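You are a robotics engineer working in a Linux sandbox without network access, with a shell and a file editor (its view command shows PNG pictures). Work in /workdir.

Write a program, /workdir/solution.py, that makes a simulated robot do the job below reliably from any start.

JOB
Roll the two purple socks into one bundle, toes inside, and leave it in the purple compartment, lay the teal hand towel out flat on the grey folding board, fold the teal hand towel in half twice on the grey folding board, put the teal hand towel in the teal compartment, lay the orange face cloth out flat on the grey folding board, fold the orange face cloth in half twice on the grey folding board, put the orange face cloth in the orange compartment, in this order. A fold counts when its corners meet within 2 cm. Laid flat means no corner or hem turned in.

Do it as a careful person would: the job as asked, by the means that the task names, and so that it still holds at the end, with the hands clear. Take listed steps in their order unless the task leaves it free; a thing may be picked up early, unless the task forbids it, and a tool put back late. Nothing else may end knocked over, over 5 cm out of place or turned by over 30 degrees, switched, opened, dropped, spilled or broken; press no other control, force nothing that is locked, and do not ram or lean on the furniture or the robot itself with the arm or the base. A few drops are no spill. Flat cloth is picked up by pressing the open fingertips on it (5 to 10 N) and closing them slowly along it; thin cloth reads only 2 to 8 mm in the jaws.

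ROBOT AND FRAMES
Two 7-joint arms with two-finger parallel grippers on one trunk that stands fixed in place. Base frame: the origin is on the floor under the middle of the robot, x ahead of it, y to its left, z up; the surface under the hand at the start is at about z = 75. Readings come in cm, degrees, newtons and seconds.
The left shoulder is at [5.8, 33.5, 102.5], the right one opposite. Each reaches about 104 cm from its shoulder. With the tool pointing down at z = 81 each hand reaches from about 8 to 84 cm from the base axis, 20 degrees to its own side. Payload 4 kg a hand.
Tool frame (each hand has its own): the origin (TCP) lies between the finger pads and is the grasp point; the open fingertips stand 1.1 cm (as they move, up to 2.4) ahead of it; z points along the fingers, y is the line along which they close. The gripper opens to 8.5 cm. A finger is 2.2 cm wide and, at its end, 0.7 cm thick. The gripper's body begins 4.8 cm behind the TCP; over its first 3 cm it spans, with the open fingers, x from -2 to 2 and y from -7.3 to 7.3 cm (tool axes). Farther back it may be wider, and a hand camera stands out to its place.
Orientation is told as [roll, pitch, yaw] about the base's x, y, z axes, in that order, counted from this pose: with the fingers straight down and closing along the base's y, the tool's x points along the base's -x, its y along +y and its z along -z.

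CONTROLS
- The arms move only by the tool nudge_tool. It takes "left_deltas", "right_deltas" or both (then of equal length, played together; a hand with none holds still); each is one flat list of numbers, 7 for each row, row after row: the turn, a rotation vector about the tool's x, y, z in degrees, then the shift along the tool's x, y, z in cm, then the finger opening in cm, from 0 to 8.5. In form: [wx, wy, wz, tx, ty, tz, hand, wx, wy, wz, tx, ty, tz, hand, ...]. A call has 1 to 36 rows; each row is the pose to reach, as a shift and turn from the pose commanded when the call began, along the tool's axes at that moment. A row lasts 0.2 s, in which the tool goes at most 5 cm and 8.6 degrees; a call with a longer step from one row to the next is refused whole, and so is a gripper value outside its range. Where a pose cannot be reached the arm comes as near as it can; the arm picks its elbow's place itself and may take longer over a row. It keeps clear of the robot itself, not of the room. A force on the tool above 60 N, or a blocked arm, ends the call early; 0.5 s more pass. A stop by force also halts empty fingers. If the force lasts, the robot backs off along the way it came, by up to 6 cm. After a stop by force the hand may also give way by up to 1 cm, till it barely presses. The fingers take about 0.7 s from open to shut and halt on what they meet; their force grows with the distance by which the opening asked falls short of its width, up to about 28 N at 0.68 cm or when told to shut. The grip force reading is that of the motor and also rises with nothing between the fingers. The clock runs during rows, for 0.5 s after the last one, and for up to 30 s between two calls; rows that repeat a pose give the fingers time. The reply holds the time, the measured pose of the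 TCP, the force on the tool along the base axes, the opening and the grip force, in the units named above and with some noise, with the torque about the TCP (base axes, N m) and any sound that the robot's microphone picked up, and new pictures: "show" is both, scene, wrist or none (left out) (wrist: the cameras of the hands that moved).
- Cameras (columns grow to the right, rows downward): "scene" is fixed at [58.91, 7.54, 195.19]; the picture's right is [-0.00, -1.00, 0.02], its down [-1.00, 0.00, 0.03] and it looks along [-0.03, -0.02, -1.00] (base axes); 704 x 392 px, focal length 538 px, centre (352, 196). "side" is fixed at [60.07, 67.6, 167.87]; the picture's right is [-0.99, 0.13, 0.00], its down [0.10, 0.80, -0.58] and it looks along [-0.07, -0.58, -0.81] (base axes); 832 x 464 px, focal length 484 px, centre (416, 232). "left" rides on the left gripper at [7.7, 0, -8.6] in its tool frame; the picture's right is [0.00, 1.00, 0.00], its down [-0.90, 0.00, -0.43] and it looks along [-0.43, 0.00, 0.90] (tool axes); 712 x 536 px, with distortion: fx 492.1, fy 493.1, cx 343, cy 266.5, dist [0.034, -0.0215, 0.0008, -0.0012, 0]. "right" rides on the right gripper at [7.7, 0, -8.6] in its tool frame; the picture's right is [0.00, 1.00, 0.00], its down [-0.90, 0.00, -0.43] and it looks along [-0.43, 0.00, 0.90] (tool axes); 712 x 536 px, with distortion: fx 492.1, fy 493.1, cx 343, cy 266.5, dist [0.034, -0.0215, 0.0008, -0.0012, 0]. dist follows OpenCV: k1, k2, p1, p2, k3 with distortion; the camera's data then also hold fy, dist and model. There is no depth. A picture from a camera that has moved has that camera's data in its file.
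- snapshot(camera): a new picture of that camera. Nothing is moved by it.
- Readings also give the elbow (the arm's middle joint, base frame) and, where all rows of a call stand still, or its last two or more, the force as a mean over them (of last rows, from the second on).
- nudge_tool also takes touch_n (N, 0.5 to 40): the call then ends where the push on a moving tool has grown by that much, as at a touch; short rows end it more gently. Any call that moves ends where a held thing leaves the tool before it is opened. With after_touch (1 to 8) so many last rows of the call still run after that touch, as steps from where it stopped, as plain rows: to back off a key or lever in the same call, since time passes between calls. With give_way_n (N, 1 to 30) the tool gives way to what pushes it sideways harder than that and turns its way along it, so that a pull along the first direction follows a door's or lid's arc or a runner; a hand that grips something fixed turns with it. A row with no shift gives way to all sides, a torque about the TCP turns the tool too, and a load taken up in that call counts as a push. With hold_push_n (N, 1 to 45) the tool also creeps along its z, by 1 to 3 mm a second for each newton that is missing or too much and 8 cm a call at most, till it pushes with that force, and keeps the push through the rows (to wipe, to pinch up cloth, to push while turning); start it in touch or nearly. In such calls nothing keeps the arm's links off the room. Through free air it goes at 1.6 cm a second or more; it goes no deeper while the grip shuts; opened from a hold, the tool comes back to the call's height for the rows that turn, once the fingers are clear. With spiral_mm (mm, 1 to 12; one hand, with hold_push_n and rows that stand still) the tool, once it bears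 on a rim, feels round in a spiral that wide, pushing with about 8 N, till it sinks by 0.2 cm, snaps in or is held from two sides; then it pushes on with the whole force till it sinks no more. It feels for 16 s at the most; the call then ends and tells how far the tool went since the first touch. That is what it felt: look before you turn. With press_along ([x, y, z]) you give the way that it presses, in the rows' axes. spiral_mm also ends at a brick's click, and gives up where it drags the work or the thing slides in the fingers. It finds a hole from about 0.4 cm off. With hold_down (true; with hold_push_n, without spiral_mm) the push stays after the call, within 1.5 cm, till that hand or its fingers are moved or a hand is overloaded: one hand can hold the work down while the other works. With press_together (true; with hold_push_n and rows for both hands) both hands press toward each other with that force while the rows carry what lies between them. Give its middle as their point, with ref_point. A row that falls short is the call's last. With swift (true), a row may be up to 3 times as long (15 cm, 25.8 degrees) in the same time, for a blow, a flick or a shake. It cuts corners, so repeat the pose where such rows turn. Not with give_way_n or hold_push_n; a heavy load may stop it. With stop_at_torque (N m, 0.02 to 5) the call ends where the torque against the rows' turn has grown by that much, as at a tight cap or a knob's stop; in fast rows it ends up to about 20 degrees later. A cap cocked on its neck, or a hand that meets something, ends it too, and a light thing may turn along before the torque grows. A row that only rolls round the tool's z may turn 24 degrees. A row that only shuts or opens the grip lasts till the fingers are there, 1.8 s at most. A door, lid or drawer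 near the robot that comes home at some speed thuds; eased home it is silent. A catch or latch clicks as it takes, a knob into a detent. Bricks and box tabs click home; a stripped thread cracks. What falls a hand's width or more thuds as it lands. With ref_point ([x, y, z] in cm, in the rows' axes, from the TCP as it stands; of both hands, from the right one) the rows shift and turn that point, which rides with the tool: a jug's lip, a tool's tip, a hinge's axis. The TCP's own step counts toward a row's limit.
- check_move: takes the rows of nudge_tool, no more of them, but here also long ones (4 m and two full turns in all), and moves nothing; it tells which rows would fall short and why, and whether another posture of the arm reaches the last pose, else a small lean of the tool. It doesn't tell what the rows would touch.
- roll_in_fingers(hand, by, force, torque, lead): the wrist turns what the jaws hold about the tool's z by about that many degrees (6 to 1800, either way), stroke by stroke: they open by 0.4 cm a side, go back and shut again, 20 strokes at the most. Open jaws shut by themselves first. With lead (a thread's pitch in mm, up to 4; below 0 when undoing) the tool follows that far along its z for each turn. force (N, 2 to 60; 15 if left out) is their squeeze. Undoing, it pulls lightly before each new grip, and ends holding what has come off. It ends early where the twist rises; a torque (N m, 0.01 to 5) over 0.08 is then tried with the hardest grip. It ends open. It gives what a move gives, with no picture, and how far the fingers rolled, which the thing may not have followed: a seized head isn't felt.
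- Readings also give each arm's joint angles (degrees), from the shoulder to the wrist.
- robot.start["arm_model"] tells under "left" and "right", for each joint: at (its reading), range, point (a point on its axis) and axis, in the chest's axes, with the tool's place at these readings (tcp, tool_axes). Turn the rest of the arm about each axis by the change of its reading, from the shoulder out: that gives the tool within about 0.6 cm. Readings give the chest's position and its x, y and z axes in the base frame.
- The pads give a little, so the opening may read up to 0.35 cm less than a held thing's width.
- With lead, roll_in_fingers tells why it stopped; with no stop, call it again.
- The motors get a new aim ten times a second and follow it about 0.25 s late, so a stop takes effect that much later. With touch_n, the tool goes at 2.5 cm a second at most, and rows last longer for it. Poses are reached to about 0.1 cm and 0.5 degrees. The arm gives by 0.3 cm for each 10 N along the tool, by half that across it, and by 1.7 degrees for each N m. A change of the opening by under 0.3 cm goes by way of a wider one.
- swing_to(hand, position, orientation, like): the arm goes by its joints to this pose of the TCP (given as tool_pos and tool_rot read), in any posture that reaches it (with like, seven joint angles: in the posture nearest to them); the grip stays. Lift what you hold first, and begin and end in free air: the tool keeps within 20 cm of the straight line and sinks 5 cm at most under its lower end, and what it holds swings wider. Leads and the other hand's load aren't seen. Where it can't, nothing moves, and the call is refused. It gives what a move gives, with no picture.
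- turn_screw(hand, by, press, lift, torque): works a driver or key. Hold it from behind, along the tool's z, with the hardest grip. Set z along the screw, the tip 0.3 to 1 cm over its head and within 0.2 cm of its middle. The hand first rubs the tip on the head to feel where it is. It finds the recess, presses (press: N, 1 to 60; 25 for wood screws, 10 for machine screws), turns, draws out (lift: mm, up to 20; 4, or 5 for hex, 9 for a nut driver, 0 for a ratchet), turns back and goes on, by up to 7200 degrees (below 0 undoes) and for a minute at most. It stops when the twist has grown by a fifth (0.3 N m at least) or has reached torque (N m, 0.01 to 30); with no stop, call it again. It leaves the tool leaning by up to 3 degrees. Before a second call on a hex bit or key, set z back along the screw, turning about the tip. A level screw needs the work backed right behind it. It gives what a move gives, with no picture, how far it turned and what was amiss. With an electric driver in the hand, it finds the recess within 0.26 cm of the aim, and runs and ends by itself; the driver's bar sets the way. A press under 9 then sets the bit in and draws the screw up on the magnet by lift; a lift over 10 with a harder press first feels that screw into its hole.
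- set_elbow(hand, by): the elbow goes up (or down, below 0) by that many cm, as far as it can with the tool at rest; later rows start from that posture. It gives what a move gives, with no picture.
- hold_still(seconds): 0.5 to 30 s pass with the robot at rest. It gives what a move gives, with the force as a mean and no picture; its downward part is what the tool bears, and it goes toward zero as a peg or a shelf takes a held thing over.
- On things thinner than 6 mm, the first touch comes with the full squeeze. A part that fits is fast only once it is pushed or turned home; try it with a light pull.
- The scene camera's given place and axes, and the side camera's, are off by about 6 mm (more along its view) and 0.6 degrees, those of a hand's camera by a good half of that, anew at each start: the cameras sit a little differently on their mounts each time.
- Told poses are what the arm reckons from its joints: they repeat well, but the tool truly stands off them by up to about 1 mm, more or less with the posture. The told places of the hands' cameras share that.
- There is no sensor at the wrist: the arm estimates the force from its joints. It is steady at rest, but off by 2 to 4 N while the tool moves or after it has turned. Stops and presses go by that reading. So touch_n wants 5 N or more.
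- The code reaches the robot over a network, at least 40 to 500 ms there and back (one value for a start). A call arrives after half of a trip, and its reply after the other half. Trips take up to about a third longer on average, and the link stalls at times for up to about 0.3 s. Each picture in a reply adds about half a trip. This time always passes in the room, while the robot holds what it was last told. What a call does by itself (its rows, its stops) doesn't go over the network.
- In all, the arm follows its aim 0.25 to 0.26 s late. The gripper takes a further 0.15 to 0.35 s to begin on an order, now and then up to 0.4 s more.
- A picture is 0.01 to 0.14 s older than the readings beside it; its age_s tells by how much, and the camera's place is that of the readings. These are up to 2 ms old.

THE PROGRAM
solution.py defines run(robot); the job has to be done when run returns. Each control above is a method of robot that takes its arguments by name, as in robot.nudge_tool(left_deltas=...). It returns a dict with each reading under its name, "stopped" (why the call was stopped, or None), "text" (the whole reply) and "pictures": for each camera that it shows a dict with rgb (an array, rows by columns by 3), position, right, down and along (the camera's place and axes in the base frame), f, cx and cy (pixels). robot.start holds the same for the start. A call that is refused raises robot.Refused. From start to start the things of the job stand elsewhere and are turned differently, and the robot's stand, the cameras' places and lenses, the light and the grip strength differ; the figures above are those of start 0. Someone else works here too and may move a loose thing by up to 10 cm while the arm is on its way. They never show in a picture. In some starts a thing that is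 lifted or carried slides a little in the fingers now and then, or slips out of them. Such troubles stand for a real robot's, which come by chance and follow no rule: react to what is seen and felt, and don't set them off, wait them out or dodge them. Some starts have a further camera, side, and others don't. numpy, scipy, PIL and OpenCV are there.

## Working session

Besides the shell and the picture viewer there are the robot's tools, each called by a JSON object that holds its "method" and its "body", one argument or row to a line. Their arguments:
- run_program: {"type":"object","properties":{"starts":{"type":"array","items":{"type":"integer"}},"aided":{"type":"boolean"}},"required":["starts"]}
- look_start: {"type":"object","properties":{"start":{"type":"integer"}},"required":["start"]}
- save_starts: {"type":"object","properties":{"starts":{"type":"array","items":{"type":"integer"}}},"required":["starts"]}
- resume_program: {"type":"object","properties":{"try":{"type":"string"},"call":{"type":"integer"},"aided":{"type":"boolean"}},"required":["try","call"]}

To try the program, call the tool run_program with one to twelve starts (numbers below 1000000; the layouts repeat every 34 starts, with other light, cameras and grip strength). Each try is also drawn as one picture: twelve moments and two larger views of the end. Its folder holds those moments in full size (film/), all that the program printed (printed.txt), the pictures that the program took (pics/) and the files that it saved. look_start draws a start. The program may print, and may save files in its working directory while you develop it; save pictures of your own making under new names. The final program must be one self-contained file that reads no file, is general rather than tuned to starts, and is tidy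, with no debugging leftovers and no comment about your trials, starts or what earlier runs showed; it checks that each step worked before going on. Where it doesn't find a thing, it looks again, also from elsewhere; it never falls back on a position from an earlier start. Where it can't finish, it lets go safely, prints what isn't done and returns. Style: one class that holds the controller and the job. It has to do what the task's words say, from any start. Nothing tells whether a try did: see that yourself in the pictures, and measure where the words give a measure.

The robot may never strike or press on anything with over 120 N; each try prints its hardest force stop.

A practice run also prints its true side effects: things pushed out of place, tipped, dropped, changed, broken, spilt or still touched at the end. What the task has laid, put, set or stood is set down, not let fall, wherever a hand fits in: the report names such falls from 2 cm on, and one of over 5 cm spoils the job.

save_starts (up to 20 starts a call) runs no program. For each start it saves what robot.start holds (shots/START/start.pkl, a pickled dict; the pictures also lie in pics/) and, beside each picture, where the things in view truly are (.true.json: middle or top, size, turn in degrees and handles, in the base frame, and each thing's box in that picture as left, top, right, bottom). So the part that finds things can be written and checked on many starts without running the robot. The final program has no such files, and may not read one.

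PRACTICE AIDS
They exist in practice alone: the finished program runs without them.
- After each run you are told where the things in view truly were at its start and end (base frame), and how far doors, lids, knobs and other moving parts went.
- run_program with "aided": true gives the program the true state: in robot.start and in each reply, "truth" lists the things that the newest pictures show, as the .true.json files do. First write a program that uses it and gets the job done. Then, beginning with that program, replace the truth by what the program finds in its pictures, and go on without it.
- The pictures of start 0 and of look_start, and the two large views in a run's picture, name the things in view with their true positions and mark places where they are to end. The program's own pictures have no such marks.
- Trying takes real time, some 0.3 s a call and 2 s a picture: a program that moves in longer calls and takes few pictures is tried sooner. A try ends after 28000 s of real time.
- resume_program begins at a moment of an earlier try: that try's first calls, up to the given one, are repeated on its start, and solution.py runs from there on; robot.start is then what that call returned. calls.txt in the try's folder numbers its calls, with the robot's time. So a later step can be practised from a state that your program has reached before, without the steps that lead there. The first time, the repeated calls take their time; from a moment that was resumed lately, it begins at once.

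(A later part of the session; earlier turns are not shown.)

```bash
cd /workdir/runs; tail -14 011_start49/log.txt | head -11 | cut -c1-220; tail -8 011_start49/calls.txt; for d in 011_*; do awk -v d=$d '/ \. /{t=$0; sub(/^\[ */,"",t); split(t,a,/[ #\]]+/); if (a[2]-p>100) print d, a[1], a[2]-p, substr($0,1,90); p=a[2]}' $d/log.txt; done; nproc; uptime
```

```text
[139.5 1100 #47]  . nudge swift 5 l [-6.4 -4.4  8.6] F [0 1 0] o6.08 j 40,51,14,64,-11,66,-13
[140.9 1122 #48]  . nudge  4 l [-6.  -4.4  2.8] F [-1  3 12] o6.24 j 39,55,13,66,-12,59,-13
[150.3 1320 #49]  . nudge hold_push_n,show 13 l [-6.1 -4.5  3.2] F [ 1 -1  5] o0.84 j 39,55,13,66,-12,59,-12
[153.8 1393 #50]  . nudge  14 l [-7.3 -1.4  4.4] F [ 2 -2  7] o0.57 j 28,46,6,85,-26,42,-11
[156.0 1453 #51]  . nudge  8 l [-7.9  2.5 10.1] F [ 0  1 -1] o2.57 j 25,39,7,87,-24,49,-11
[157.6 1473 #52]  . nudge swift,show 5 l [-8.5 -2.4 17.4] F [1 2 0] o8.53 j 43,42,21,65,-14,74,-29 5 r [-11.4 -36.3  26.9] F [ 1 -2  1] o8.53 j -51,38,-64,81,9,75,81
[159.5 1476 #53]  . nudge swift 5 l [-7.9 -4.   8.7] F [ 2 -1  1] o6.51 j 43,49,19,68,-16,64,-29
[160.9 1508 #54]  . nudge  4 l [-7.7 -3.8  2.9] F [-2  4 16] o6.80 j 42,54,18,70,-16,58,-29
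[181.0 2050 #55]  . nudge  6 l [-3.9  9.6  4.7] F [1 0 3] o0.89 j 28,49,16,77,-15,55,-15
[184.0 2105 #56]  . nudge  7 l [-3.9  9.6 10.6] F [-1  2 -1] o6.08 j 29,44,17,74,-13,62,-16
[187.0 2114 #57]  . nudge swift 9 l [-11.5  36.4  26.8] F [ 2  5 -2] o8.48 j -59,50,-79,75,24,85,77 9 r [-11.4 -36.3  26.9] F [ 2 -3  2] o8.53 j -51,38,-64,81,9,75,81
52 157.6 s nudge_tool
53 159.5 s nudge_tool
54 160.9 s nudge_tool
55 181.0 s nudge_tool
56 184.0 s nudge_tool
57 187.0 s nudge_tool
58 189.7 s swing_to
59 190.7 s nudge_tool
011_start40 104.2 136 [104.2  662 #43]  . nudge hold_push_n,show 13 l [-6.7 -4.2  3.2] F [ 2 -3  5] o0.53 j 54,4
011_start40 138.3 103 [138.3 1041 #55]  . nudge hold_push_n,show 13 l [-3.9 -4.2  3.5] F [ 2 -3  7] o0.73 j 53,5
011_start40 153.9 122 [153.9 1349 #61]  . nudge hold_push_n,show 13 l [-4.8 -4.3  3.6] F [ 0 -2  6] o0.88 j 56,5
011_start40 173.7 171 [173.7 1698 #68]  . nudge hold_push_n,show 13 r [-5.4  5.2  3.3] F [-2 -2  5] o1.87 j 26,5
011_start40 179.3 201 [179.3 1899 #69]  . nudge  25 r [ -9.7 -48.7   2.7] F [-4  5 17] o1.87 j -54,45,-44,111,46
011_start40 183.4 121 [183.4 2020 #70]  . nudge  7 r [ -9.8 -49.    8. ] F [-2 -2 -2] o7.04 j -59,42,-53,108,43,
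011_start41 89.5 109 [ 89.5  511 #30]  . nudge hold_push_n,show 13 l [-11.2  -7.4   2.8] F [-1  2  6] o0.68 j 3
011_start41 108.9 127 [108.9  794 #36]  . nudge hold_push_n,show 13 l [-6.9 -4.4  3.3] F [2 2 6] o0.83 j 29,51,0
011_start41 138.5 113 [138.5 1137 #48]  . nudge hold_push_n,show 13 l [-5.8 -4.1  3.4] F [2 1 6] o0.71 j 28,51,-
011_start41 141.8 112 [141.8 1249 #49]  . nudge  13 l [-6.7 -1.1  4.1] F [ 0 -3  9] o0.71 j 14,48,-5,82,-14,48,-
011_start41 153.9 139 [153.9 1495 #54]  . nudge hold_push_n,show 13 l [-6.8 -4.7  3.7] F [-1 -1  4] o0.88 j 30,5
011_start41 179.1 187 [179.1 1883 #63]  . nudge hold_push_n,show 13 r [-6.7  4.8  3.2] F [-1 -1  6] o1.89 j 31,7
011_start41 184.8 203 [184.8 2086 #64]  . nudge  25 r [ -9.7 -48.2   2.4] F [-3  9 16] o1.84 j -37,53,-49,96,49,
011_start41 188.9 107 [188.9 2193 #65]  . nudge  7 r [ -9.9 -48.7   7.6] F [ 1  2 -1] o7.00 j -39,49,-53,94,44,5
011_start42 115.0 133 [115.0  661 #41]  . nudge hold_push_n,show 13 l [-7.4 -4.5  3.3] F [4 4 6] o0.43 j 28,55,-
011_start42 155.7 200 [155.7 1135 #53]  . nudge hold_push_n,show 13 l [-4.4 -2.2  3.5] F [4 3 6] o0.72 j 28,54,-
011_start42 181.5 319 [181.5 1649 #59]  . nudge hold_push_n,show 13 l [-5.8 -2.3  3.8] F [2 4 6] o0.84 j 34,52,-
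011_start42 206.5 173 [206.5 2033 #68]  . nudge hold_push_n,show 13 r [-6.5  7.3  3.3] F [-2  2  7] o1.92 j 16,6
011_start42 212.5 235 [212.5 2268 #69]  . nudge  26 r [-10.1 -48.6   2.8] F [-2  6 12] o1.87 j -57,59,-63,101,61
011_start42 216.3 105 [216.3 2373 #70]  . nudge  7 r [-10.1 -48.8   8.2] F [-2  2 -1] o7.03 j -59,54,-67,98,55,6
011_start43 66.5 104 [ 66.5  205 #21]  . nudge hold_push_n,show 13 l [11.7 12.4  2.6] F [ 4 -3  8] o0.27 j 4,58
011_start43 120.8 123 [120.8  776 #40]  . nudge hold_push_n,show 13 l [-6.  -4.2  2.8] F [-1  3  6] o0.76 j 51,4
011_start43 161.3 407 [161.3 1267 #46]  . nudge hold_push_n,show 13 l [-3.5 -2.8  3.5] F [-1  2  7] o0.81 j 49,4
011_start43 177.6 143 [177.6 1581 #52]  . nudge hold_push_n,show 13 l [-3.9 -5.5  3.3] F [-1  3  6] o0.49 j 53,5
011_start43 199.8 137 [199.8 1907 #60]  . nudge hold_push_n,show 13 l [-4.3 -8.8  3.3] F [-2  1  6] o0.41 j 29,5
011_start43 215.7 147 [215.7 2226 #66]  . nudge hold_push_n,show 13 l [-5.6 -1.1  3.7] F [-2  6  7] o1.49 j 21,4
011_start43 231.4 102 [231.4 2512 #72]  . nudge hold_push_n,show 13 l [-4.2  6.   3.3] F [1 2 5] o0.76 j 8,46,-3
011_start43 257.7 101 [257.7 2729 #81]  . nudge hold_push_n,show 13 r [-5.5  8.5  3.2] F [ 1 -5  5] o2.13 j 40,5
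011_start43 263.7 124 [263.7 2853 #82]  . nudge  26 r [ -9.6 -47.9   2.5] F [-3  9 23] o2.13 j -42,41,-37,114,39
011_start44 69.8 118 [ 69.8  208 #18]  . nudge hold_push_n,show 13 l [11.2 12.7  2.7] F [0 2 9] o0.44 j 3,77,-5
011_start44 96.0 107 [ 96.0  396 #25]  . nudge hold_push_n,show 13 l [-15.2  -9.9   2.8] F [2 2 6] o0.64 j 49,5
011_start44 111.0 122 [111.0  609 #31]  . nudge hold_push_n,show 13 l [-10.5  -6.6   3. ] F [2 4 6] o0.44 j 43,5
011_start44 147.3 106 [147.3  958 #43]  . nudge hold_push_n,show 13 l [-6.1 -3.2  3.4] F [2 3 6] o1.16 j 37,53,1
011_start44 167.3 176 [167.3 1329 #49]  . nudge hold_push_n,show 13 l [-5.8 -4.6  3.1] F [2 1 6] o0.88 j 39,55,1
011_start44 198.3 382 [198.3 1915 #55]  . nudge hold_push_n,show 13 l [-7.5 -3.4  2.5] F [-1 -1  6] o3.08 j 40,5
011_start44 222.1 132 [222.1 2247 #64]  . nudge hold_push_n,show 13 r [-8.8  6.2  3. ] F [-1  1  5] o2.12 j 25,6
011_start44 228.1 182 [228.1 2429 #65]  . nudge  26 r [ -9.6 -48.9   2.5] F [0 2 7] o2.08 j -43,55,-52,95,51,56,
011_start45 141.9 139 [141.9 1124 #49]  . nudge hold_push_n,show 13 l [-7.1 -6.   3.2] F [ 0 -1  5] o0.77 j 39,6
011_start45 168.2 361 [168.2 1667 #55]  . nudge hold_push_n,show 13 l [-7.9 -4.1  3.4] F [0 1 5] o0.84 j 39,57,1
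011_start45 171.3 103 [171.3 1770 #56]  . nudge  11 l [-6.9  5.8  4.5] F [-1 -2  5] o0.84 j 16,52,3,71,-21,58,13
011_start45 194.1 174 [194.1 2066 #64]  . nudge hold_push_n,show 13 r [-8.1  5.6  3.2] F [-1 -4  6] o1.92 j 26,7
011_start45 200.0 233 [200.0 2299 #65]  . nudge  25 r [ -8.2 -47.9   2.6] F [-1  6 14] o1.87 j -39,59,-52,84,50,
011_start45 204.2 102 [204.2 2401 #66]  . nudge  7 r [ -8.3 -48.3   7.8] F [-1  1  1] o7.01 j -40,55,-55,81,47,6
011_start46 62.5 132 [ 62.5  215 #18]  . nudge hold_push_n,show 13 l [10.7 12.9  2.8] F [-2  2  8] o0.20 j 3,75
011_start46 139.0 150 [139.0 1029 #49]  . nudge hold_push_n,show 13 l [-7.3 -4.5  3.2] F [ 0 -1  6] o0.74 j 40,6
011_start46 142.5 118 [142.5 1147 #50]  . nudge  14 l [-8.1 -1.4  4. ] F [ 1 -5  6] o0.74 j 30,54,18,70,-35,58,5
011_start46 168.6 413 [168.6 1655 #55]  . nudge hold_push_n,show 13 l [-8.  -4.2  3.4] F [ 0 -2  7] o0.70 j 42,5
011_start46 188.7 191 [188.7 2028 #62]  . nudge hold_push_n,show 13 r [-7.9  5.3  3. ] F [1 0 6] o2.11 j 26,73,-
011_start46 194.4 197 [194.4 2225 #63]  . nudge  25 r [-10.  -48.4   2.3] F [-4  4 13] o2.11 j -38,58,-50,84,48,
011_start46 198.7 101 [198.7 2326 #64]  . nudge  7 r [ -9.9 -48.8   7.8] F [-1 -1  0] o7.06 j -39,54,-52,81,44,6
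011_start47 50.3 110 [ 50.3  177 #17]  . nudge hold_push_n,show 13 l [11.2 12.8  2.6] F [1 0 7] o0.19 j 8,77,-5
011_start47 93.5 187 [ 93.5  591 #30]  . nudge hold_push_n,show 13 l [-11.3  -6.3   2.9] F [ 3 -6  6] o0.61 j 4
011_start47 133.2 134 [133.2  977 #42]  . nudge hold_push_n,show 13 l [-6.5 -4.3  3.1] F [ 4 -5  6] o0.76 j 42,5
011_start47 148.2 101 [148.2 1234 #48]  . nudge hold_push_n,show 13 l [-6.5 -4.9  3.4] F [ 4 -6  6] o0.91 j 43,5
011_start47 164.0 153 [164.0 1596 #54]  . nudge hold_push_n,show 13 l [-8.4 -3.4  4.3] F [ 3 -6  7] o0.80 j 43,5
011_start47 188.0 142 [188.0 1940 #63]  . nudge hold_push_n,show 13 r [-7.   6.   3.3] F [0 0 5] o2.05 j 19,65,-
011_start47 193.9 197 [193.9 2137 #64]  . nudge  26 r [ -9.7 -48.5   2.8] F [-3  7 20] o2.05 j -49,58,-55,91,53,
011_start47 198.3 103 [198.3 2240 #65]  . nudge  7 r [ -9.9 -49.    7.8] F [1 2 1] o7.03 j -51,54,-58,89,49,65,1
011_start48 98.5 179 [ 98.5  616 #33]  . nudge hold_push_n,show 13 l [-11.1  -7.2   2.9] F [0 0 6] o0.65 j 55,4
011_start48 149.6 134 [149.6 1237 #51]  . nudge hold_push_n,show 13 l [-3.4 -3.3  3.3] F [ 0 -1  6] o0.76 j 47,4
011_start48 175.4 351 [175.4 1785 #57]  . nudge hold_push_n,show 13 l [-5.1 -3.8  3.4] F [ 0 -2  7] o0.85 j 53,4
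011_start48 195.9 203 [195.9 2167 #64]  . nudge hold_push_n,show 13 r [-6.6  6.7  2.7] F [-1  4  5] o2.12 j 40,5
011_start48 201.8 341 [201.8 2508 #65]  . nudge  26 r [-10.  -49.1   2.3] F [-1  2  2] o2.09 j -41,40,-33,115,38
011_start49 58.3 170 [ 58.3  241 #18]  . nudge hold_push_n,show 13 l [11.5 12.5  2.7] F [1 3 8] o0.16 j 4,77,-5
011_start49 95.5 193 [ 95.5  614 #31]  . nudge hold_push_n,show 13 l [-10.7  -6.9   3. ] F [2 1 5] o0.65 j 42,5
011_start49 150.3 198 [150.3 1320 #49]  . nudge hold_push_n,show 13 l [-6.1 -4.5  3.2] F [ 1 -1  5] o0.84 j 39,5
011_start49 181.0 542 [181.0 2050 #55]  . nudge  6 l [-3.9  9.6  4.7] F [1 0 3] o0.89 j 28,49,16,77,-15,55,-15
011_start52 122.1 142 [122.1  587 #33]  . nudge hold_push_n,show 13 l [-10.7  -7.    2.9] F [ 2 -1  7] o0.43 j 4
011_start52 163.6 102 [163.6 1055 #46]  . nudge  12 l [-5.2  0.   3.8] F [ 1 -3  2] o0.89 j 20,40,0,100,-24,40,1
011_start52 177.3 114 [177.3 1267 #51]  . nudge hold_push_n,show 13 l [-4.8 -3.6  3.6] F [ 3 -1  6] o0.68 j 38,4
011_start52 196.4 186 [196.4 1666 #57]  . nudge hold_push_n,show 13 l [-6.1 -3.4  3.7] F [1 1 7] o1.11 j 40,42,1
011_start52 224.6 428 [224.6 2325 #63]  . nudge hold_push_n,show 13 l [-7.1  2.7  3.5] F [ 1 -6 10] o0.73 j 27,3
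011_start52 228.4 122 [228.4 2447 #64]  . nudge  14 l [-6.4  7.   4.5] F [ 1 -3  3] o0.73 j 3,38,-12,105,-12,37,
011_start52 252.0 118 [252.0 2643 #72]  . nudge hold_push_n,show 13 r [-7.3  6.6  3.3] F [ 2 -1  6] o1.89 j 32,6
011_start52 258.2 142 [258.2 2785 #73]  . nudge  26 r [ -9.8 -48.6   2.7] F [ 1  5 15] o1.89 j -46,46,-53,117,55
011_start53 106.9 137 [106.9  583 #31]  . nudge hold_push_n,show 13 l [-10.9  -8.2   2.8] F [4 3 7] o0.64 j 28,4
011_start53 157.2 188 [157.2 1232 #49]  . nudge hold_push_n,show 13 l [-5.7 -5.2  3.2] F [2 2 6] o0.88 j 24,49,-
011_start53 175.4 205 [175.4 1615 #55]  . nudge hold_push_n,show 13 l [-6.8 -3.2  2.9] F [-1  2  9] o2.65 j 24,4
011_start53 191.6 162 [191.6 1974 #61]  . nudge hold_push_n,show 13 l [-9.3  3.8  3.9] F [1 2 7] o1.36 j 13,42,-
011_start53 195.1 114 [195.1 2088 #62]  . nudge  14 l [-8.4  7.   4.6] F [-2  0  1] o1.32 j -5,46,-17,89,-3,50,1
011_start53 212.2 279 [212.2 2461 #67]  . nudge hold_push_n,show 13 l [-6.1  3.6  3.4] F [0 2 6] o1.08 j 11,46,-
2
 12:32:49 up  6:26,  0 users,  load average: 0.08, 0.05, 0.04
```

```bash
cd /workdir/dev; cat > ana3.py <<'E'
import sys,json,glob,numpy as np
np.set_printoptions(precision=1,suppress=True,linewidth=220,sign=' ')
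def episodes(runs):
    for d in sorted(sum([glob.glob('/workdir/runs/%s_start*'%r) for r in runs],[])):
        R=[r for r in map(json.loads,open(d+'/data.jsonl')) if len(r['true'])==1]
        for i,r in enumerate(R):
            if r['stage']=='f1' and R[i-1]['stage']=='flat':
                c=np.array(R[i-1]['true'][0]['c']); o=[np.argmax(c[:,:2]@w) for w in ((-1,-1),(1,-1),(1,1),(-1,1))]
                E=[R[i-1]]
                for x in R[i:]:
                    if x['stage'] in('flat','fetch'): break
                    E.append(x)
                for x in E: x['c']=np.array(x['true'][0]['c'])[o]
                yield d,E
def spread(c): return np.linalg.norm(c[:,None,:2]-c[None,:,:2],axis=-1).max()
f=lambda a:'('+','.join('%4.1f'%x for x in a)+')'
if __name__=='__main__':
  for d,E in episodes(sys.argv[2:]):
    P=E[0]['P']; name=d[-2:]+E[0]['what'][0]+'%03d'%E[0]['k']; T=[x for x in E if x['stage']==sys.argv[1]]
    if not T: continue
    if sys.argv[1]=='f1':
        print(name,'open',E[0]['true'][0]['open'],'lead',P['lead'],'push',P['push'],' | '.join(('L'+f((x['c'][2]-x['c'][3])[:2])+' R'+f((x['c'][1]-x['c'][0])[:2])) if x['tag']=='look' else 'S '+' '.join(h[0]+f(v[1][:2]) for h,v in x['strokes'].items()) for x in T if x['tag'] in('look','stroke')))
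    if sys.argv[1]=='f2':
        b=E[E.index(T[0])-1]['c']; g=[x for x in T if x['tag']=='pinched']; p=[x for x in T if x['tag']=='put']
        if not p: print(name,'no put'); continue
        print(name,*[P['second'][k] for k in('depth','short','aside')],'o%.1f'%g[-1]['opening']['left'],'L'+f((b[2]-b[3])[:2]),'R'+f((b[1]-b[0])[:2]),'p%d s%d'%(P['push'],P['spot']),' | '.join(''.join(f((x['c'][j]-b[0])[:2]) for j in range(4)) if x['tag']=='at' else 'S'+f(list(x['strokes'].values())[0][1][:2]) for x in T if x['tag'] in('at','stroke')))
    if sys.argv[1]=='stow':
        b=E[E.index(T[0])-1]['c']; g=[x for x in T if x['tag']=='pinched']; p=[x for x in T if x['tag']=='put']
        if not p: print(name,'no put'); continue
        print(name,P['stow']['depth'],P['stow']['open'],'o%.1f %.1f'%(g[-1]['opening']['right'],p[-1]['opening']['right']),'before',''.join(f((b[j]-np.array(g[-1]['tips']['right']))[:2]) for j in range(4)),'%.1f'%spread(b),'put %.1f'%spread(p[-1]['c']),'after',''.join(f((T[-1]['c'][j]-np.array(p[-1]['tips']['right']))[:2]) for j in range(4)),'%.1f'%spread(T[-1]['c']))
E
python3 ana3.py f1 011; python3 ana3.py f2 011; python3 ana3.py stow 011
```

```text
40t011 open 1.0 lead 1.0 push 2 L(-4.1,-1.6) R(-1.5, 0.5) | S l( 4.0,-0.8) r(-1.0,-1.4) | L(-1.9,-0.6) R(-2.3,-1.1) | S l(-0.7,-0.2) r(-1.0,-0.2) | L(-2.8,-0.6) R(-2.8,-0.9) | S r(-0.8,-0.4) | L(-2.9,-0.6) R(-2.8,-0.8) | S r(-0.8,-0.5) | L(-2.9,-0.6) R(-3.0,-0.7)
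40t031 open 0.98 lead 1.0 push 3 L( 0.2,-0.9) R( 1.2,-0.2) | S r(-2.0,-0.1) | L( 0.2,-0.9) R( 0.0, 0.4) | S r(-1.7,-0.7) | L( 0.2,-0.9) R(-1.1, 0.6) | S r(-1.5,-0.9) | L( 0.2,-0.9) R(-1.6, 0.8) | S r(-1.4,-1.0) | L( 0.2,-0.9) R(-2.5, 0.5)
40o060 open 0.97 lead 1.0 push 2 L(-0.3,-0.5) R(-0.9,-0.6) | S l( 0.7,-0.3) r( 0.9,-0.1) | L(-0.4,-0.5) R(-0.2,-0.7)
41t025 open 0.98 lead 1.0 push 3 L( 1.5,-1.4) R( 0.2,-1.6) | S l(-1.4, 0.1) | L( 1.0,-1.1) R( 0.3,-1.6) | S l(-0.7,-0.3) | L( 0.7,-1.2) R( 0.3,-1.6)
41o048 open 1.0 lead 0.5 push 2 L(-4.2,-1.2) R(-3.9, 0.4) | S l( 3.6,-0.2) r( 3.3,-0.6) | L(-2.8, 0.2) R(-3.5,-0.1) | S l( 0.7,-0.6) | L(-2.6, 0.0) R(-3.5,-0.1) | S l( 0.4,-0.6) | L(-2.7,-0.1) R(-3.5,-0.1) | S l( 0.6,-0.4) | L(-2.7,-0.2) R(-3.5,-0.1)
41o068 open 0.98 lead 0.5 push 3 L(-1.0,-0.7) R( 0.8,-0.8) | S l( 1.4, 0.1) r(-0.7, 0.5) | L(-0.8,-0.4) R( 0.4,-0.4)
42t013 open 0.99 lead 0.5 push 2 L(-3.8,-1.3) R(-3.8,-0.8) | S l( 4.1,-0.8) r( 3.1, 0.7) | L(-2.8,-0.4) R(-3.5,-0.9)
42t031 open 0.99 lead 1.0 push 2 L(-0.7,-1.4) R( 1.0,-0.9) | S l( 0.8, 0.8) r(-1.2,-0.1) | L(-0.4,-1.0) R( 0.6,-0.6) | S r(-0.7,-0.6) | L(-0.4,-1.0) R( 0.7,-0.8)
42o071 open 1.0 lead 1.0 push 3 L(-0.5,-1.7) R( 0.3,-0.4) | S r(-0.9,-0.3) | L(-0.4,-1.7) R(-0.5,-0.4) | S r( 0.9,-0.0) | L(-0.5,-1.7) R( 0.3,-0.5) | S r(-0.6,-0.4) | L(-0.5,-1.6) R(-0.2,-0.8)
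42o086 open 0.98 lead 0.5 push 2 L(-0.1,-0.8) R(-0.0,-0.5) | S l( 0.4, 0.6) r(-0.6, 1.0) | L(-0.0,-0.5) R(-0.3, 0.2)
43t015 open 0.99 lead 1.0 push 3 L(-0.4,-1.4) R(-0.5,-1.2) | S l( 0.6, 0.4) r(-0.5,-1.4) | L(-1.1,-2.7) R(-0.1,-1.8) | S l( 1.2, 1.6) | L( 0.0,-1.3) R(-0.1,-1.7) | S r(-0.6,-0.4) | L(-0.5,-1.9) R(-0.5,-2.0) | S l( 0.4, 0.8) r(-0.0,-1.8) | L(-1.4,-3.5) R( 0.9,-2.6)
43t029 open 0.99 lead 1.0 push 3 L( 0.0,-1.1) R(-1.6,-1.0) | S r( 1.9,-1.6) | L(-0.1,-1.4) R(-1.0,-1.4) | S l( 1.0, 0.4) | L( 0.9,-1.0) R(-1.1,-1.1) | S l(-0.9, 0.0) | L(-0.3,-1.0) R(-1.1,-1.1)
43o055 open 1.0 lead 0.5 push 2 L(-1.8,-1.3) R(-0.1,-0.9) | S l( 0.8, 0.4) | L(-0.9,-0.7) R(-0.4,-0.5) | S r( 0.7,-0.4) | L(-1.1,-1.0) R(-0.0,-0.9)
44t012 open 0.97 lead 1.0 push 2 L( 0.3,-0.6) R(-1.0,-1.3) | S r(-0.5, 0.5) | L( 0.3,-0.6) R(-1.9,-0.4)
44o037 open 1.0 lead 0.5 push 2 L(-1.1,-0.6) R(-0.6,-0.5) | S l( 1.2,-0.1) r(-0.7,-1.2) | L(-0.6,-0.5) R(-0.8,-1.4)
45t014 open 0.99 lead 0.5 push 3 L( 0.2,-0.9) R(-0.0, 0.2) | S r(-1.2,-1.2) | L( 0.3,-1.1) R(-0.4,-0.2)
45o040 open 0.99 lead 1.0 push 2 L(-3.1,-2.3) R(-0.4,-1.2) | S l( 2.2, 0.8) r( 1.2, 0.6) | L(-3.1,-1.8) R( 0.3,-1.3)
45o055 open 0.99 lead 0.5 push 3 L( 0.9,-0.5) R(15.7,12.6) | S l(-1.1,-0.3) | L( 0.7,-0.8) R(15.5,12.7) | S l(-0.8,-0.1) | L( 0.7,-1.0) R(15.1,13.0) | S l(-0.9, 0.1) | L( 0.8,-1.0) R(14.5,13.4) | S l(-1.0, 0.4) | L( 0.7,-1.1) R(13.9,13.9)
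46t021 open 0.98 lead 1.0 push 3 L( 1.4,-0.5) R( 0.2,-0.6) | S l(-1.6,-0.7) | L( 1.5,-0.4) R( 0.2,-0.6) | S l(-1.4,-0.6) | L( 1.1,-0.4) R( 0.2,-0.5) | S l(-0.9,-0.7) | L( 0.4,-1.0) R( 0.3,-0.5)
46o074 open 1.0 lead 0.5 push 3 L(-0.9,-0.6) R( 0.3,-0.7) | S l( 1.0,-0.1) | L( 0.0,-0.3) R( 0.2,-0.7)
47t014 open 0.96 lead 1.0 push 3 L(-1.1,-1.2) R(-2.3,-0.3) | S l( 1.8, 0.2) r( 1.3,-1.5) | L(-0.9,-1.0) R(-0.9,-1.5) | S l( 0.7, 0.9) | L(-0.8,-0.7) R(-1.4,-0.7) | S r( 0.1,-1.0) | L(-1.3,-1.5) R(-1.1,-1.1)
47o042 open 1.0 lead 0.5 push 3 L(-2.4,-0.2) R(-0.4, 0.0) | S l( 2.4,-0.7) r( 0.7,-0.3) | L(-1.8, 0.0) R( 0.2,-0.3)
48t013 open 1.0 lead 0.5 push 2 L(-0.9,-0.5) R(-0.7, 0.1) | S l( 0.9, 0.0) r( 0.5,-1.0) | L(-0.4,-0.4) R(-0.5, 0.0)
48t037 open 0.99 lead 0.5 push 2 L(-0.1,-0.4) R(-0.8, 0.3)
48o066 open 1.0 lead 1.0 push 3 L(-3.0,-1.5) R(-1.0,-0.5) | S l( 1.7, 0.4) r( 1.0,-1.6) | L(-1.8,-1.6) R(-0.4,-1.3) | S l( 0.5, 0.5) | L(-1.5,-1.3) R(-0.4,-1.1) | S r( 0.6,-0.8) | L(-2.5,-2.1) R(-0.1,-1.9) | S l( 1.2, 1.0) | L(-1.3,-1.2) R(-0.4,-1.0)
52t037 open 0.99 lead 0.5 push 3 L( 0.5,-0.4) R(-1.9, 0.5) | S r( 1.8,-1.2) | L( 0.5,-0.5) R(-1.5, 0.2)
52o059 open 1.0 lead 1.0 push 3 L(-0.9,-0.7) R(-1.8,-0.7) | S l( 1.4,-0.3) r( 1.9,-0.2) | L(-0.5,-0.8) R(-1.9,-0.8)
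53t015 open 0.99 lead 0.5 push 3 L(-1.0,-0.8) R(-2.1,-0.7) | S r( 2.3,-0.2) | L(-1.0,-0.8) R(-0.9,-1.2)
53o052 open 1.0 lead 1.0 push 3 L(-1.6,-1.6) R(-1.4,-1.0) | S l( 1.7, 0.5) r( 1.6,-0.2) | L(-1.5,-1.1) R(-0.8,-1.0) | S r(-0.8,-0.5) | L(-1.5,-1.2) R(-1.1,-1.1)
40t011 no put
40t031 3.6 2.2 5.5 o0.7 L( 0.2,-0.9) R(-2.5, 0.5) p3 s2 ( 0.0, 0.0)(-2.9, 0.1)(-2.2,-2.4)(-2.7,-1.7) | S( 0.5, 2.0) | ( 0.1, 0.5)(-2.9, 1.0)(-2.4,-1.3)(-2.8, 0.1)
40o060 3.6 1.6 2.2 o0.7 L(-0.4,-0.5) R(-0.2,-0.7) p2 s2 ( 0.0, 0.0)(-0.5,-1.0)(-0.5,-2.1)(-0.1,-1.1) | S(-0.2, 1.6) | (-0.1, 0.1)(-0.6,-0.4)(-0.7,-0.9)(-0.7, 0.7)
41t025 3.0 1.0 2.2 o0.7 L( 0.7,-1.2) R( 0.3,-1.6) p3 s2 (-0.1,-0.1)( 0.2,-1.9)( 0.2,-1.7)(-0.7,-1.1)
41o048 3.6 1.6 2.2 o0.7 L(-2.7,-0.2) R(-3.5,-0.1) p2 s2 ( 0.1,-0.1)(-3.5,-0.3)(-4.1,-2.2)(-0.2, 0.8) | S(-4.0,-0.4) | ( 0.1,-0.1)(-5.6,-0.1)(-7.6,-2.1)(-4.6, 0.8) | S(-3.6, 1.1) | ( 0.0, 0.0)(-6.5, 0.2)(-12.1, 0.9)(-9.2, 3.5)
41o068 3.0 1.6 5.5 o0.7 L(-0.8,-0.4) R( 0.4,-0.4) p3 s3 ( 0.0,-0.1)(-0.3,-1.0)(-0.7,-2.2)( 0.5,-1.6) | S(-0.8, 1.4) | ( 0.0, 0.0)(-1.1, 0.2)(-1.7,-0.8)(-0.7, 0.1) | S(-0.6, 0.0) | ( 0.0, 0.0)(-1.4, 0.2)(-2.2,-0.7)(-1.8, 0.5)
42t013 3.0 1.6 3.5 o0.7 L(-2.8,-0.4) R(-3.5,-0.9) p2 s2 ( 0.0, 0.1)(-3.5,-1.3)(-3.2,-1.9)(-0.5,-0.9)
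42t031 3.6 1.6 5.5 o0.7 L(-0.4,-1.0) R( 0.7,-0.8) p2 s2 ( 0.0,-0.1)( 0.6,-1.1)( 0.6,-2.2)(-0.0,-1.5) | S( 0.2, 1.4) | (-0.1,-0.1)( 0.6,-0.8)( 0.4,-1.4)(-0.2,-0.3)
42o071 3.0 1.6 2.2 o0.4 L(-0.5,-1.6) R(-0.2,-0.8) p3 s2 (-0.0,-0.2)(-0.3,-0.7)( 0.2,-1.6)( 0.0, 0.4)
42o086 3.0 1.0 3.5 o0.7 L(-0.0,-0.5) R(-0.3, 0.2) p2 s2 ( 0.0, 0.0)(-0.8,-0.4)(-0.2,-2.4)(-0.6,-1.9) | S( 0.1, 2.4) | ( 0.0, 0.3)(-0.9, 1.1)(-0.5,-1.1)(-0.8, 0.3)
43t029 3.0 1.0 2.2 o0.6 L(-0.3,-1.0) R(-1.1,-1.1) p3 s3 ( 0.0,-0.1)(-0.9,-1.8)(-1.1,-2.0)(-1.3,-0.8)
43o055 3.6 1.6 5.5 o1.0 L(-1.1,-1.0) R(-0.0,-0.9) p2 s2 ( 0.0, 0.0)(-0.0,-1.0)(-0.0,-2.3)( 1.2, 0.7) | S(-1.0,-0.7) | ( 0.0,-0.1)(-0.1,-1.1)(-0.2,-2.4)(-0.3,-0.2)
44t012 3.0 1.0 2.2 o0.5 L( 0.3,-0.6) R(-1.9,-0.4) p2 s2 ( 0.0, 0.0)(-1.8,-1.0)(-1.6,-2.6)(-2.2,-0.8) | S( 0.5, 1.0) | ( 0.0, 0.0)(-1.8,-0.9)(-1.6,-2.5)(-2.1,-0.6) | S( 0.6, 0.8) | ( 0.2, 0.3)(-1.6,-0.6)(-1.4,-2.3)(-1.9,-0.2)
44o037 3.0 1.6 2.2 o0.6 L(-0.6,-0.5) R(-0.8,-1.4) p2 s2 ( 0.0,-0.1)(-1.2,-1.7)(-1.3,-2.2)(-0.3,-1.0)
45t014 3.0 1.0 2.2 o0.7 L( 0.3,-1.1) R(-0.4,-0.2) p3 s2 (-0.1,-0.2)(-0.4,-0.7)(-1.0,-1.4)(-1.3,-0.3) | S( 1.2, 0.2) | ( 0.5,-0.1)( 0.2,-0.5)(-0.6,-1.3)(-0.9,-0.5) | S( 1.2, 0.6) | ( 1.3, 0.3)( 0.8,-0.4)(-0.2,-1.3)(-0.5,-0.5)
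45o040 3.0 1.0 2.2 o0.5 L(-3.1,-1.8) R( 0.3,-1.3) p2 s3 ( 0.0,-0.1)( 0.1,-1.4)( 0.3,-1.0)( 4.1,-0.9) | S(-4.0,-1.0) | (-0.1,-0.1)(-3.3,-0.5)(-4.2,-0.3)(-1.8,-0.6)
45o055 3.0 1.0 3.5 o0.4 L( 0.7,-1.1) R(13.9,13.9) p3 s3 ( 0.1,-0.1)(13.7,12.2)( 2.0,-1.4)(-0.8, 0.1)
46t021 3.0 1.0 3.5 o0.8 L( 0.4,-1.0) R( 0.3,-0.5) p3 s3 (-0.1, 0.0)( 0.1,-0.5)( 0.4,-1.2)( 0.0,-0.4)
46o074 3.6 1.6 2.2 o0.8 L( 0.0,-0.3) R( 0.2,-0.7) p3 s3 ( 0.0,-0.1)(-0.1,-1.4)( 0.1,-2.5)( 0.3,-1.9) | S(-0.3, 2.2) | ( 0.0,-0.1)(-0.4,-0.4)(-0.4,-0.5)(-0.2, 0.5)
47t014 3.0 1.6 2.2 o0.7 L(-1.3,-1.5) R(-1.1,-1.1) p3 s2 ( 0.1,-0.1)(-1.2,-1.4)(-1.8,-1.8)(-0.3,-1.8) | S(-1.6, 1.5) | ( 0.0, 0.0)(-1.9,-0.9)(-3.6,-0.7)(-2.3,-0.4) | S(-1.2,-0.0) | ( 0.0, 0.0)(-1.9,-0.9)(-3.8,-0.6)(-2.8,-0.4) | S(-0.6, 0.2) | ( 0.0, 0.0)(-1.9,-0.9)(-3.9,-0.4)(-3.1,-0.4)
47o042 3.6 1.6 3.5 o0.6 L(-1.8, 0.0) R( 0.2,-0.3) p3 s2 ( 0.0,-0.1)( 0.1,-0.4)( 0.3,-3.3)( 2.1, 0.1) | S(-2.2, 0.2) | ( 0.0,-0.1)(-1.1, 0.0)(-1.1,-2.8)( 0.2, 0.1)
48t013 3.0 1.6 5.5 o0.6 L(-0.4,-0.4) R(-0.5, 0.0) p2 s2 (-0.1, 0.7)(-0.9, 0.7)(-0.2,-2.8)( 0.0,-1.9) | S(-1.0, 2.2) | (-0.7, 1.8)(-1.9, 2.7)(-1.8,-0.7)(-1.6, 0.2) | S( 1.2, 0.4) | (-0.6, 1.9)(-1.4, 2.6)(-1.4,-0.7)(-1.2, 0.3)
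48t037 3.6 1.6 3.5 o0.7 L(-0.1,-0.4) R(-0.8, 0.3) p2 s3 ( 0.0,-0.1)(-1.4, 0.1)(-1.2,-1.7)(-1.6,-1.1) | S( 1.3, 2.4) | ( 0.1, 0.0)(-1.1, 1.1)(-1.0,-0.5)(-1.3, 2.5) | S(-0.9,-1.4) | ( 0.1, 0.0)(-1.2, 0.5)(-1.1,-1.6)(-2.1, 0.1) | S( 1.6, 0.2) | ( 0.1, 0.0)(-1.0, 0.5)(-1.0,-1.6)(-1.5, 0.3)
48o066 3.0 1.0 2.2 o0.7 L(-1.3,-1.2) R(-0.4,-1.0) p3 s2 ( 0.0, 0.1)(-0.5,-0.8)(-0.5,-3.9)( 1.0,-4.0) | S(-1.8, 3.4) | (-1.1, 2.7)(-2.2, 2.6)(-2.7,-0.3)(-1.6,-0.5)
52t037 3.0 1.0 3.5 o0.4 L( 0.5,-0.5) R(-1.5, 0.2) p3 s3 ( 0.0,-0.1)(-2.0, 0.4)(-1.4,-1.4)(-2.4, 0.6)
52o059 3.6 2.2 2.2 o0.7 L(-0.5,-0.8) R(-1.9,-0.8) p3 s3 ( 0.0, 0.0)(-2.0,-1.0)(-2.4,-1.9)(-1.8,-0.6) | S(-0.2, 1.2) | (-0.1, 0.0)(-2.3,-0.5)(-2.8,-0.7)(-2.3, 0.7)
53t015 3.6 1.6 5.5 o0.6 L(-1.0,-0.8) R(-0.9,-1.2) p3 s3 ( 0.0,-0.1)(-1.1,-1.6)(-1.5,-1.9)(-1.1, 0.4) | S(-0.0,-0.6) | ( 0.0,-0.2)(-1.1,-1.6)(-1.5,-2.0)(-1.2,-0.3)
53o052 3.0 1.6 3.5 o0.5 L(-1.5,-1.2) R(-1.1,-1.1) p3 s2 (-0.1,-0.1)(-1.7,-1.1)(-1.5,-1.2)(-0.7, 0.5) | S(-0.4,-0.6) | (-0.1,-0.1)(-1.8,-1.3)(-1.9,-1.4)(-1.4, 0.1)
40t031 2.4 4 o0.8 0.8 before ( 0.7, 0.4)(-2.3, 0.8)(-1.8,-1.5)(-2.2,-0.1) 3.1 put 4.6 after ( 0.1, 1.8)(-2.6, 1.5)(-2.4,-1.0)(-2.2,-0.3) 3.8
40o060 3.2 4 o1.1 1.1 before (-1.6,-1.2)(-2.1,-1.7)(-2.2,-2.2)(-2.2,-0.6) 1.6 put 1.8 after (-2.1,-0.4)(-2.3,-1.5)(-2.2,-2.4)(-2.0,-0.9) 2.0
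41t025 2.4 5.5 o1.0 1.0 before (-1.4,-0.9)(-1.1,-2.7)(-1.1,-2.5)(-2.0,-1.9) 1.8 put 1.5 after (-1.1,-0.7)(-1.6,-2.3)(-1.4,-2.2)(-1.6,-2.7) 2.1
41o068 3.2 4 o1.2 1.2 before (-0.8,-1.5)(-2.2,-1.3)(-3.0,-2.2)(-2.6,-1.0) 2.3 put 2.1 after ( 1.9,-2.3)(-1.1,-2.3)(-2.5,-2.9)(-2.2,-1.2) 4.4
42t031 3.2 4 o1.0 1.0 before (-3.0,-0.5)(-2.3,-1.3)(-2.5,-1.9)(-3.1,-0.7) 1.4 put 3.7 after ( 2.5,-2.5)(-1.7,-1.7)(-2.5,-2.8)(-3.4,-2.5) 5.9
42o086 3.2 5.5 o1.0 0.9 before (-2.0,-0.6)(-2.8, 0.2)(-2.5,-2.0)(-2.8,-0.6) 2.2 put 12.5 after ( 1.7, 9.1)(-2.1,-0.7)(-2.2,-2.8)(-2.8,-1.8) 12.5
43t029 2.4 4 o1.1 1.1 before (-0.5,-0.3)(-1.4,-2.0)(-1.6,-2.2)(-1.8,-1.0) 2.2 put 2.3 after (-0.1, 0.4)(-1.5,-1.5)(-1.1,-2.3)(-1.5,-2.0) 2.9
43o055 3.2 5.5 o1.3 1.3 before (-2.0,-0.3)(-2.1,-1.3)(-2.2,-2.6)(-2.3,-0.4) 2.3 put 2.8 after (-0.8,-0.5)(-1.4,-2.0)(-2.7,-2.6)(-3.1,-1.3) 2.8
44t012 3.2 5.5 o1.2 1.1 before (-0.5, 0.0)(-2.3,-0.9)(-2.1,-2.6)(-2.6,-0.5) 3.0 put 2.7 after ( 0.4,-0.8)(-1.3,-2.0)(-1.2,-3.7)(-2.4,-2.2) 3.3
44o037 3.2 4 o1.0 1.0 before (-0.9,-0.4)(-2.1,-2.0)(-2.2,-2.5)(-1.2,-1.3) 2.5 put 2.3 after (-0.2,-0.6)(-1.2,-2.2)(-2.1,-3.4)(-1.4,-1.8) 3.4
45t014 3.2 5.5 o1.2 1.2 before (-0.7,-1.5)(-1.2,-2.2)(-2.2,-3.1)(-2.5,-2.3) 2.2 put 2.5 after ( 0.4,-2.0)(-0.7,-2.5)(-1.6,-3.9)(-2.1,-3.9) 3.1
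45o055 2.4 4 o0.8 0.7 before (-2.0,-0.7)(11.6,11.6)(-0.0,-2.0)(-2.9,-0.5) 18.9 put 19.1 after ( 0.2,-2.4)(15.1, 6.0)(-1.8,-3.0)(-2.8,-1.2) 19.3
46t021 2.4 5.5 o0.9 0.8 before (-2.2,-0.6)(-2.0,-1.1)(-1.7,-1.8)(-2.1,-1.0) 1.3 put 15.3 after (12.3, 4.4)(-1.4,-1.0)(-1.7,-2.4)(-2.1,-2.6) 16.0
46o074 3.2 5.5 o1.2 1.1 before (-2.2,-1.9)(-2.6,-2.2)(-2.5,-2.3)(-2.4,-1.3) 1.0 put 1.3 after (-0.7,-1.9)(-2.0,-2.7)(-2.3,-3.1)(-3.0,-1.6) 2.3
47t014 2.4 4 o0.8 0.7 before ( 1.6,-0.9)(-0.3,-1.8)(-2.3,-1.3)(-1.5,-1.3) 3.9 put 3.7 after ( 0.0, 1.0)(-1.8,-0.1)(-2.7,-2.1)(-1.3,-2.3) 4.1
47o042 3.2 4 o0.9 0.9 before (-1.5, 0.3)(-2.6, 0.4)(-2.6,-2.4)(-1.3, 0.5) 3.2 put 2.4 after (-0.2,-0.1)(-1.2,-1.3)(-2.2,-2.6)(-0.8,-1.3) 3.2
48t037 2.4 4 o0.9 0.9 before (-0.8,-0.3)(-1.9, 0.2)(-1.9,-1.9)(-2.4,-0.0) 2.1 put 2.0 after ( 0.2,-0.4)(-1.4,-0.1)(-1.3,-2.1)(-1.5,-1.5) 2.3
48o066 3.2 5.5 o1.1 1.0 before (-1.1, 0.9)(-2.2, 0.8)(-2.7,-2.1)(-1.6,-2.3) 3.4 put 3.2 after ( 0.2,-0.2)(-1.3,-1.0)(-2.6,-2.4)(-1.5,-2.7) 3.6
52t037 3.2 4 o1.1 1.1 before (-0.4,-1.3)(-2.4,-0.8)(-1.8,-2.6)(-2.8,-0.6) 2.5 put 1.7 after ( 1.6,-2.2)(-0.7,-1.9)(-0.3,-3.6)(-1.8,-2.8) 3.5
52o059 2.4 5.5 o0.8 0.8 before ( 1.1,-1.3)(-1.1,-1.8)(-1.6,-2.0)(-1.1,-0.6) 2.8 put 1.8 after (-1.3, 0.7)(-2.4,-0.7)(-2.3,-1.5)(-1.7,-0.6) 2.4
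53t015 2.4 4 o1.0 1.0 before (-0.1,-0.5)(-1.2,-1.9)(-1.6,-2.3)(-1.3,-0.6) 2.3 put 2.1 after ( 0.4,-0.3)(-1.7,-1.1)(-1.8,-1.4)(-1.3,-0.7) 2.5
53o052 2.4 4 o0.9 0.9 before (-0.2,-0.7)(-1.9,-1.9)(-2.0,-2.0)(-1.5,-0.5) 2.2 put 1.9 after (-0.2,-0.9)(-1.7,-1.8)(-1.0,-2.6)(-0.9,-1.6) 1.9
```

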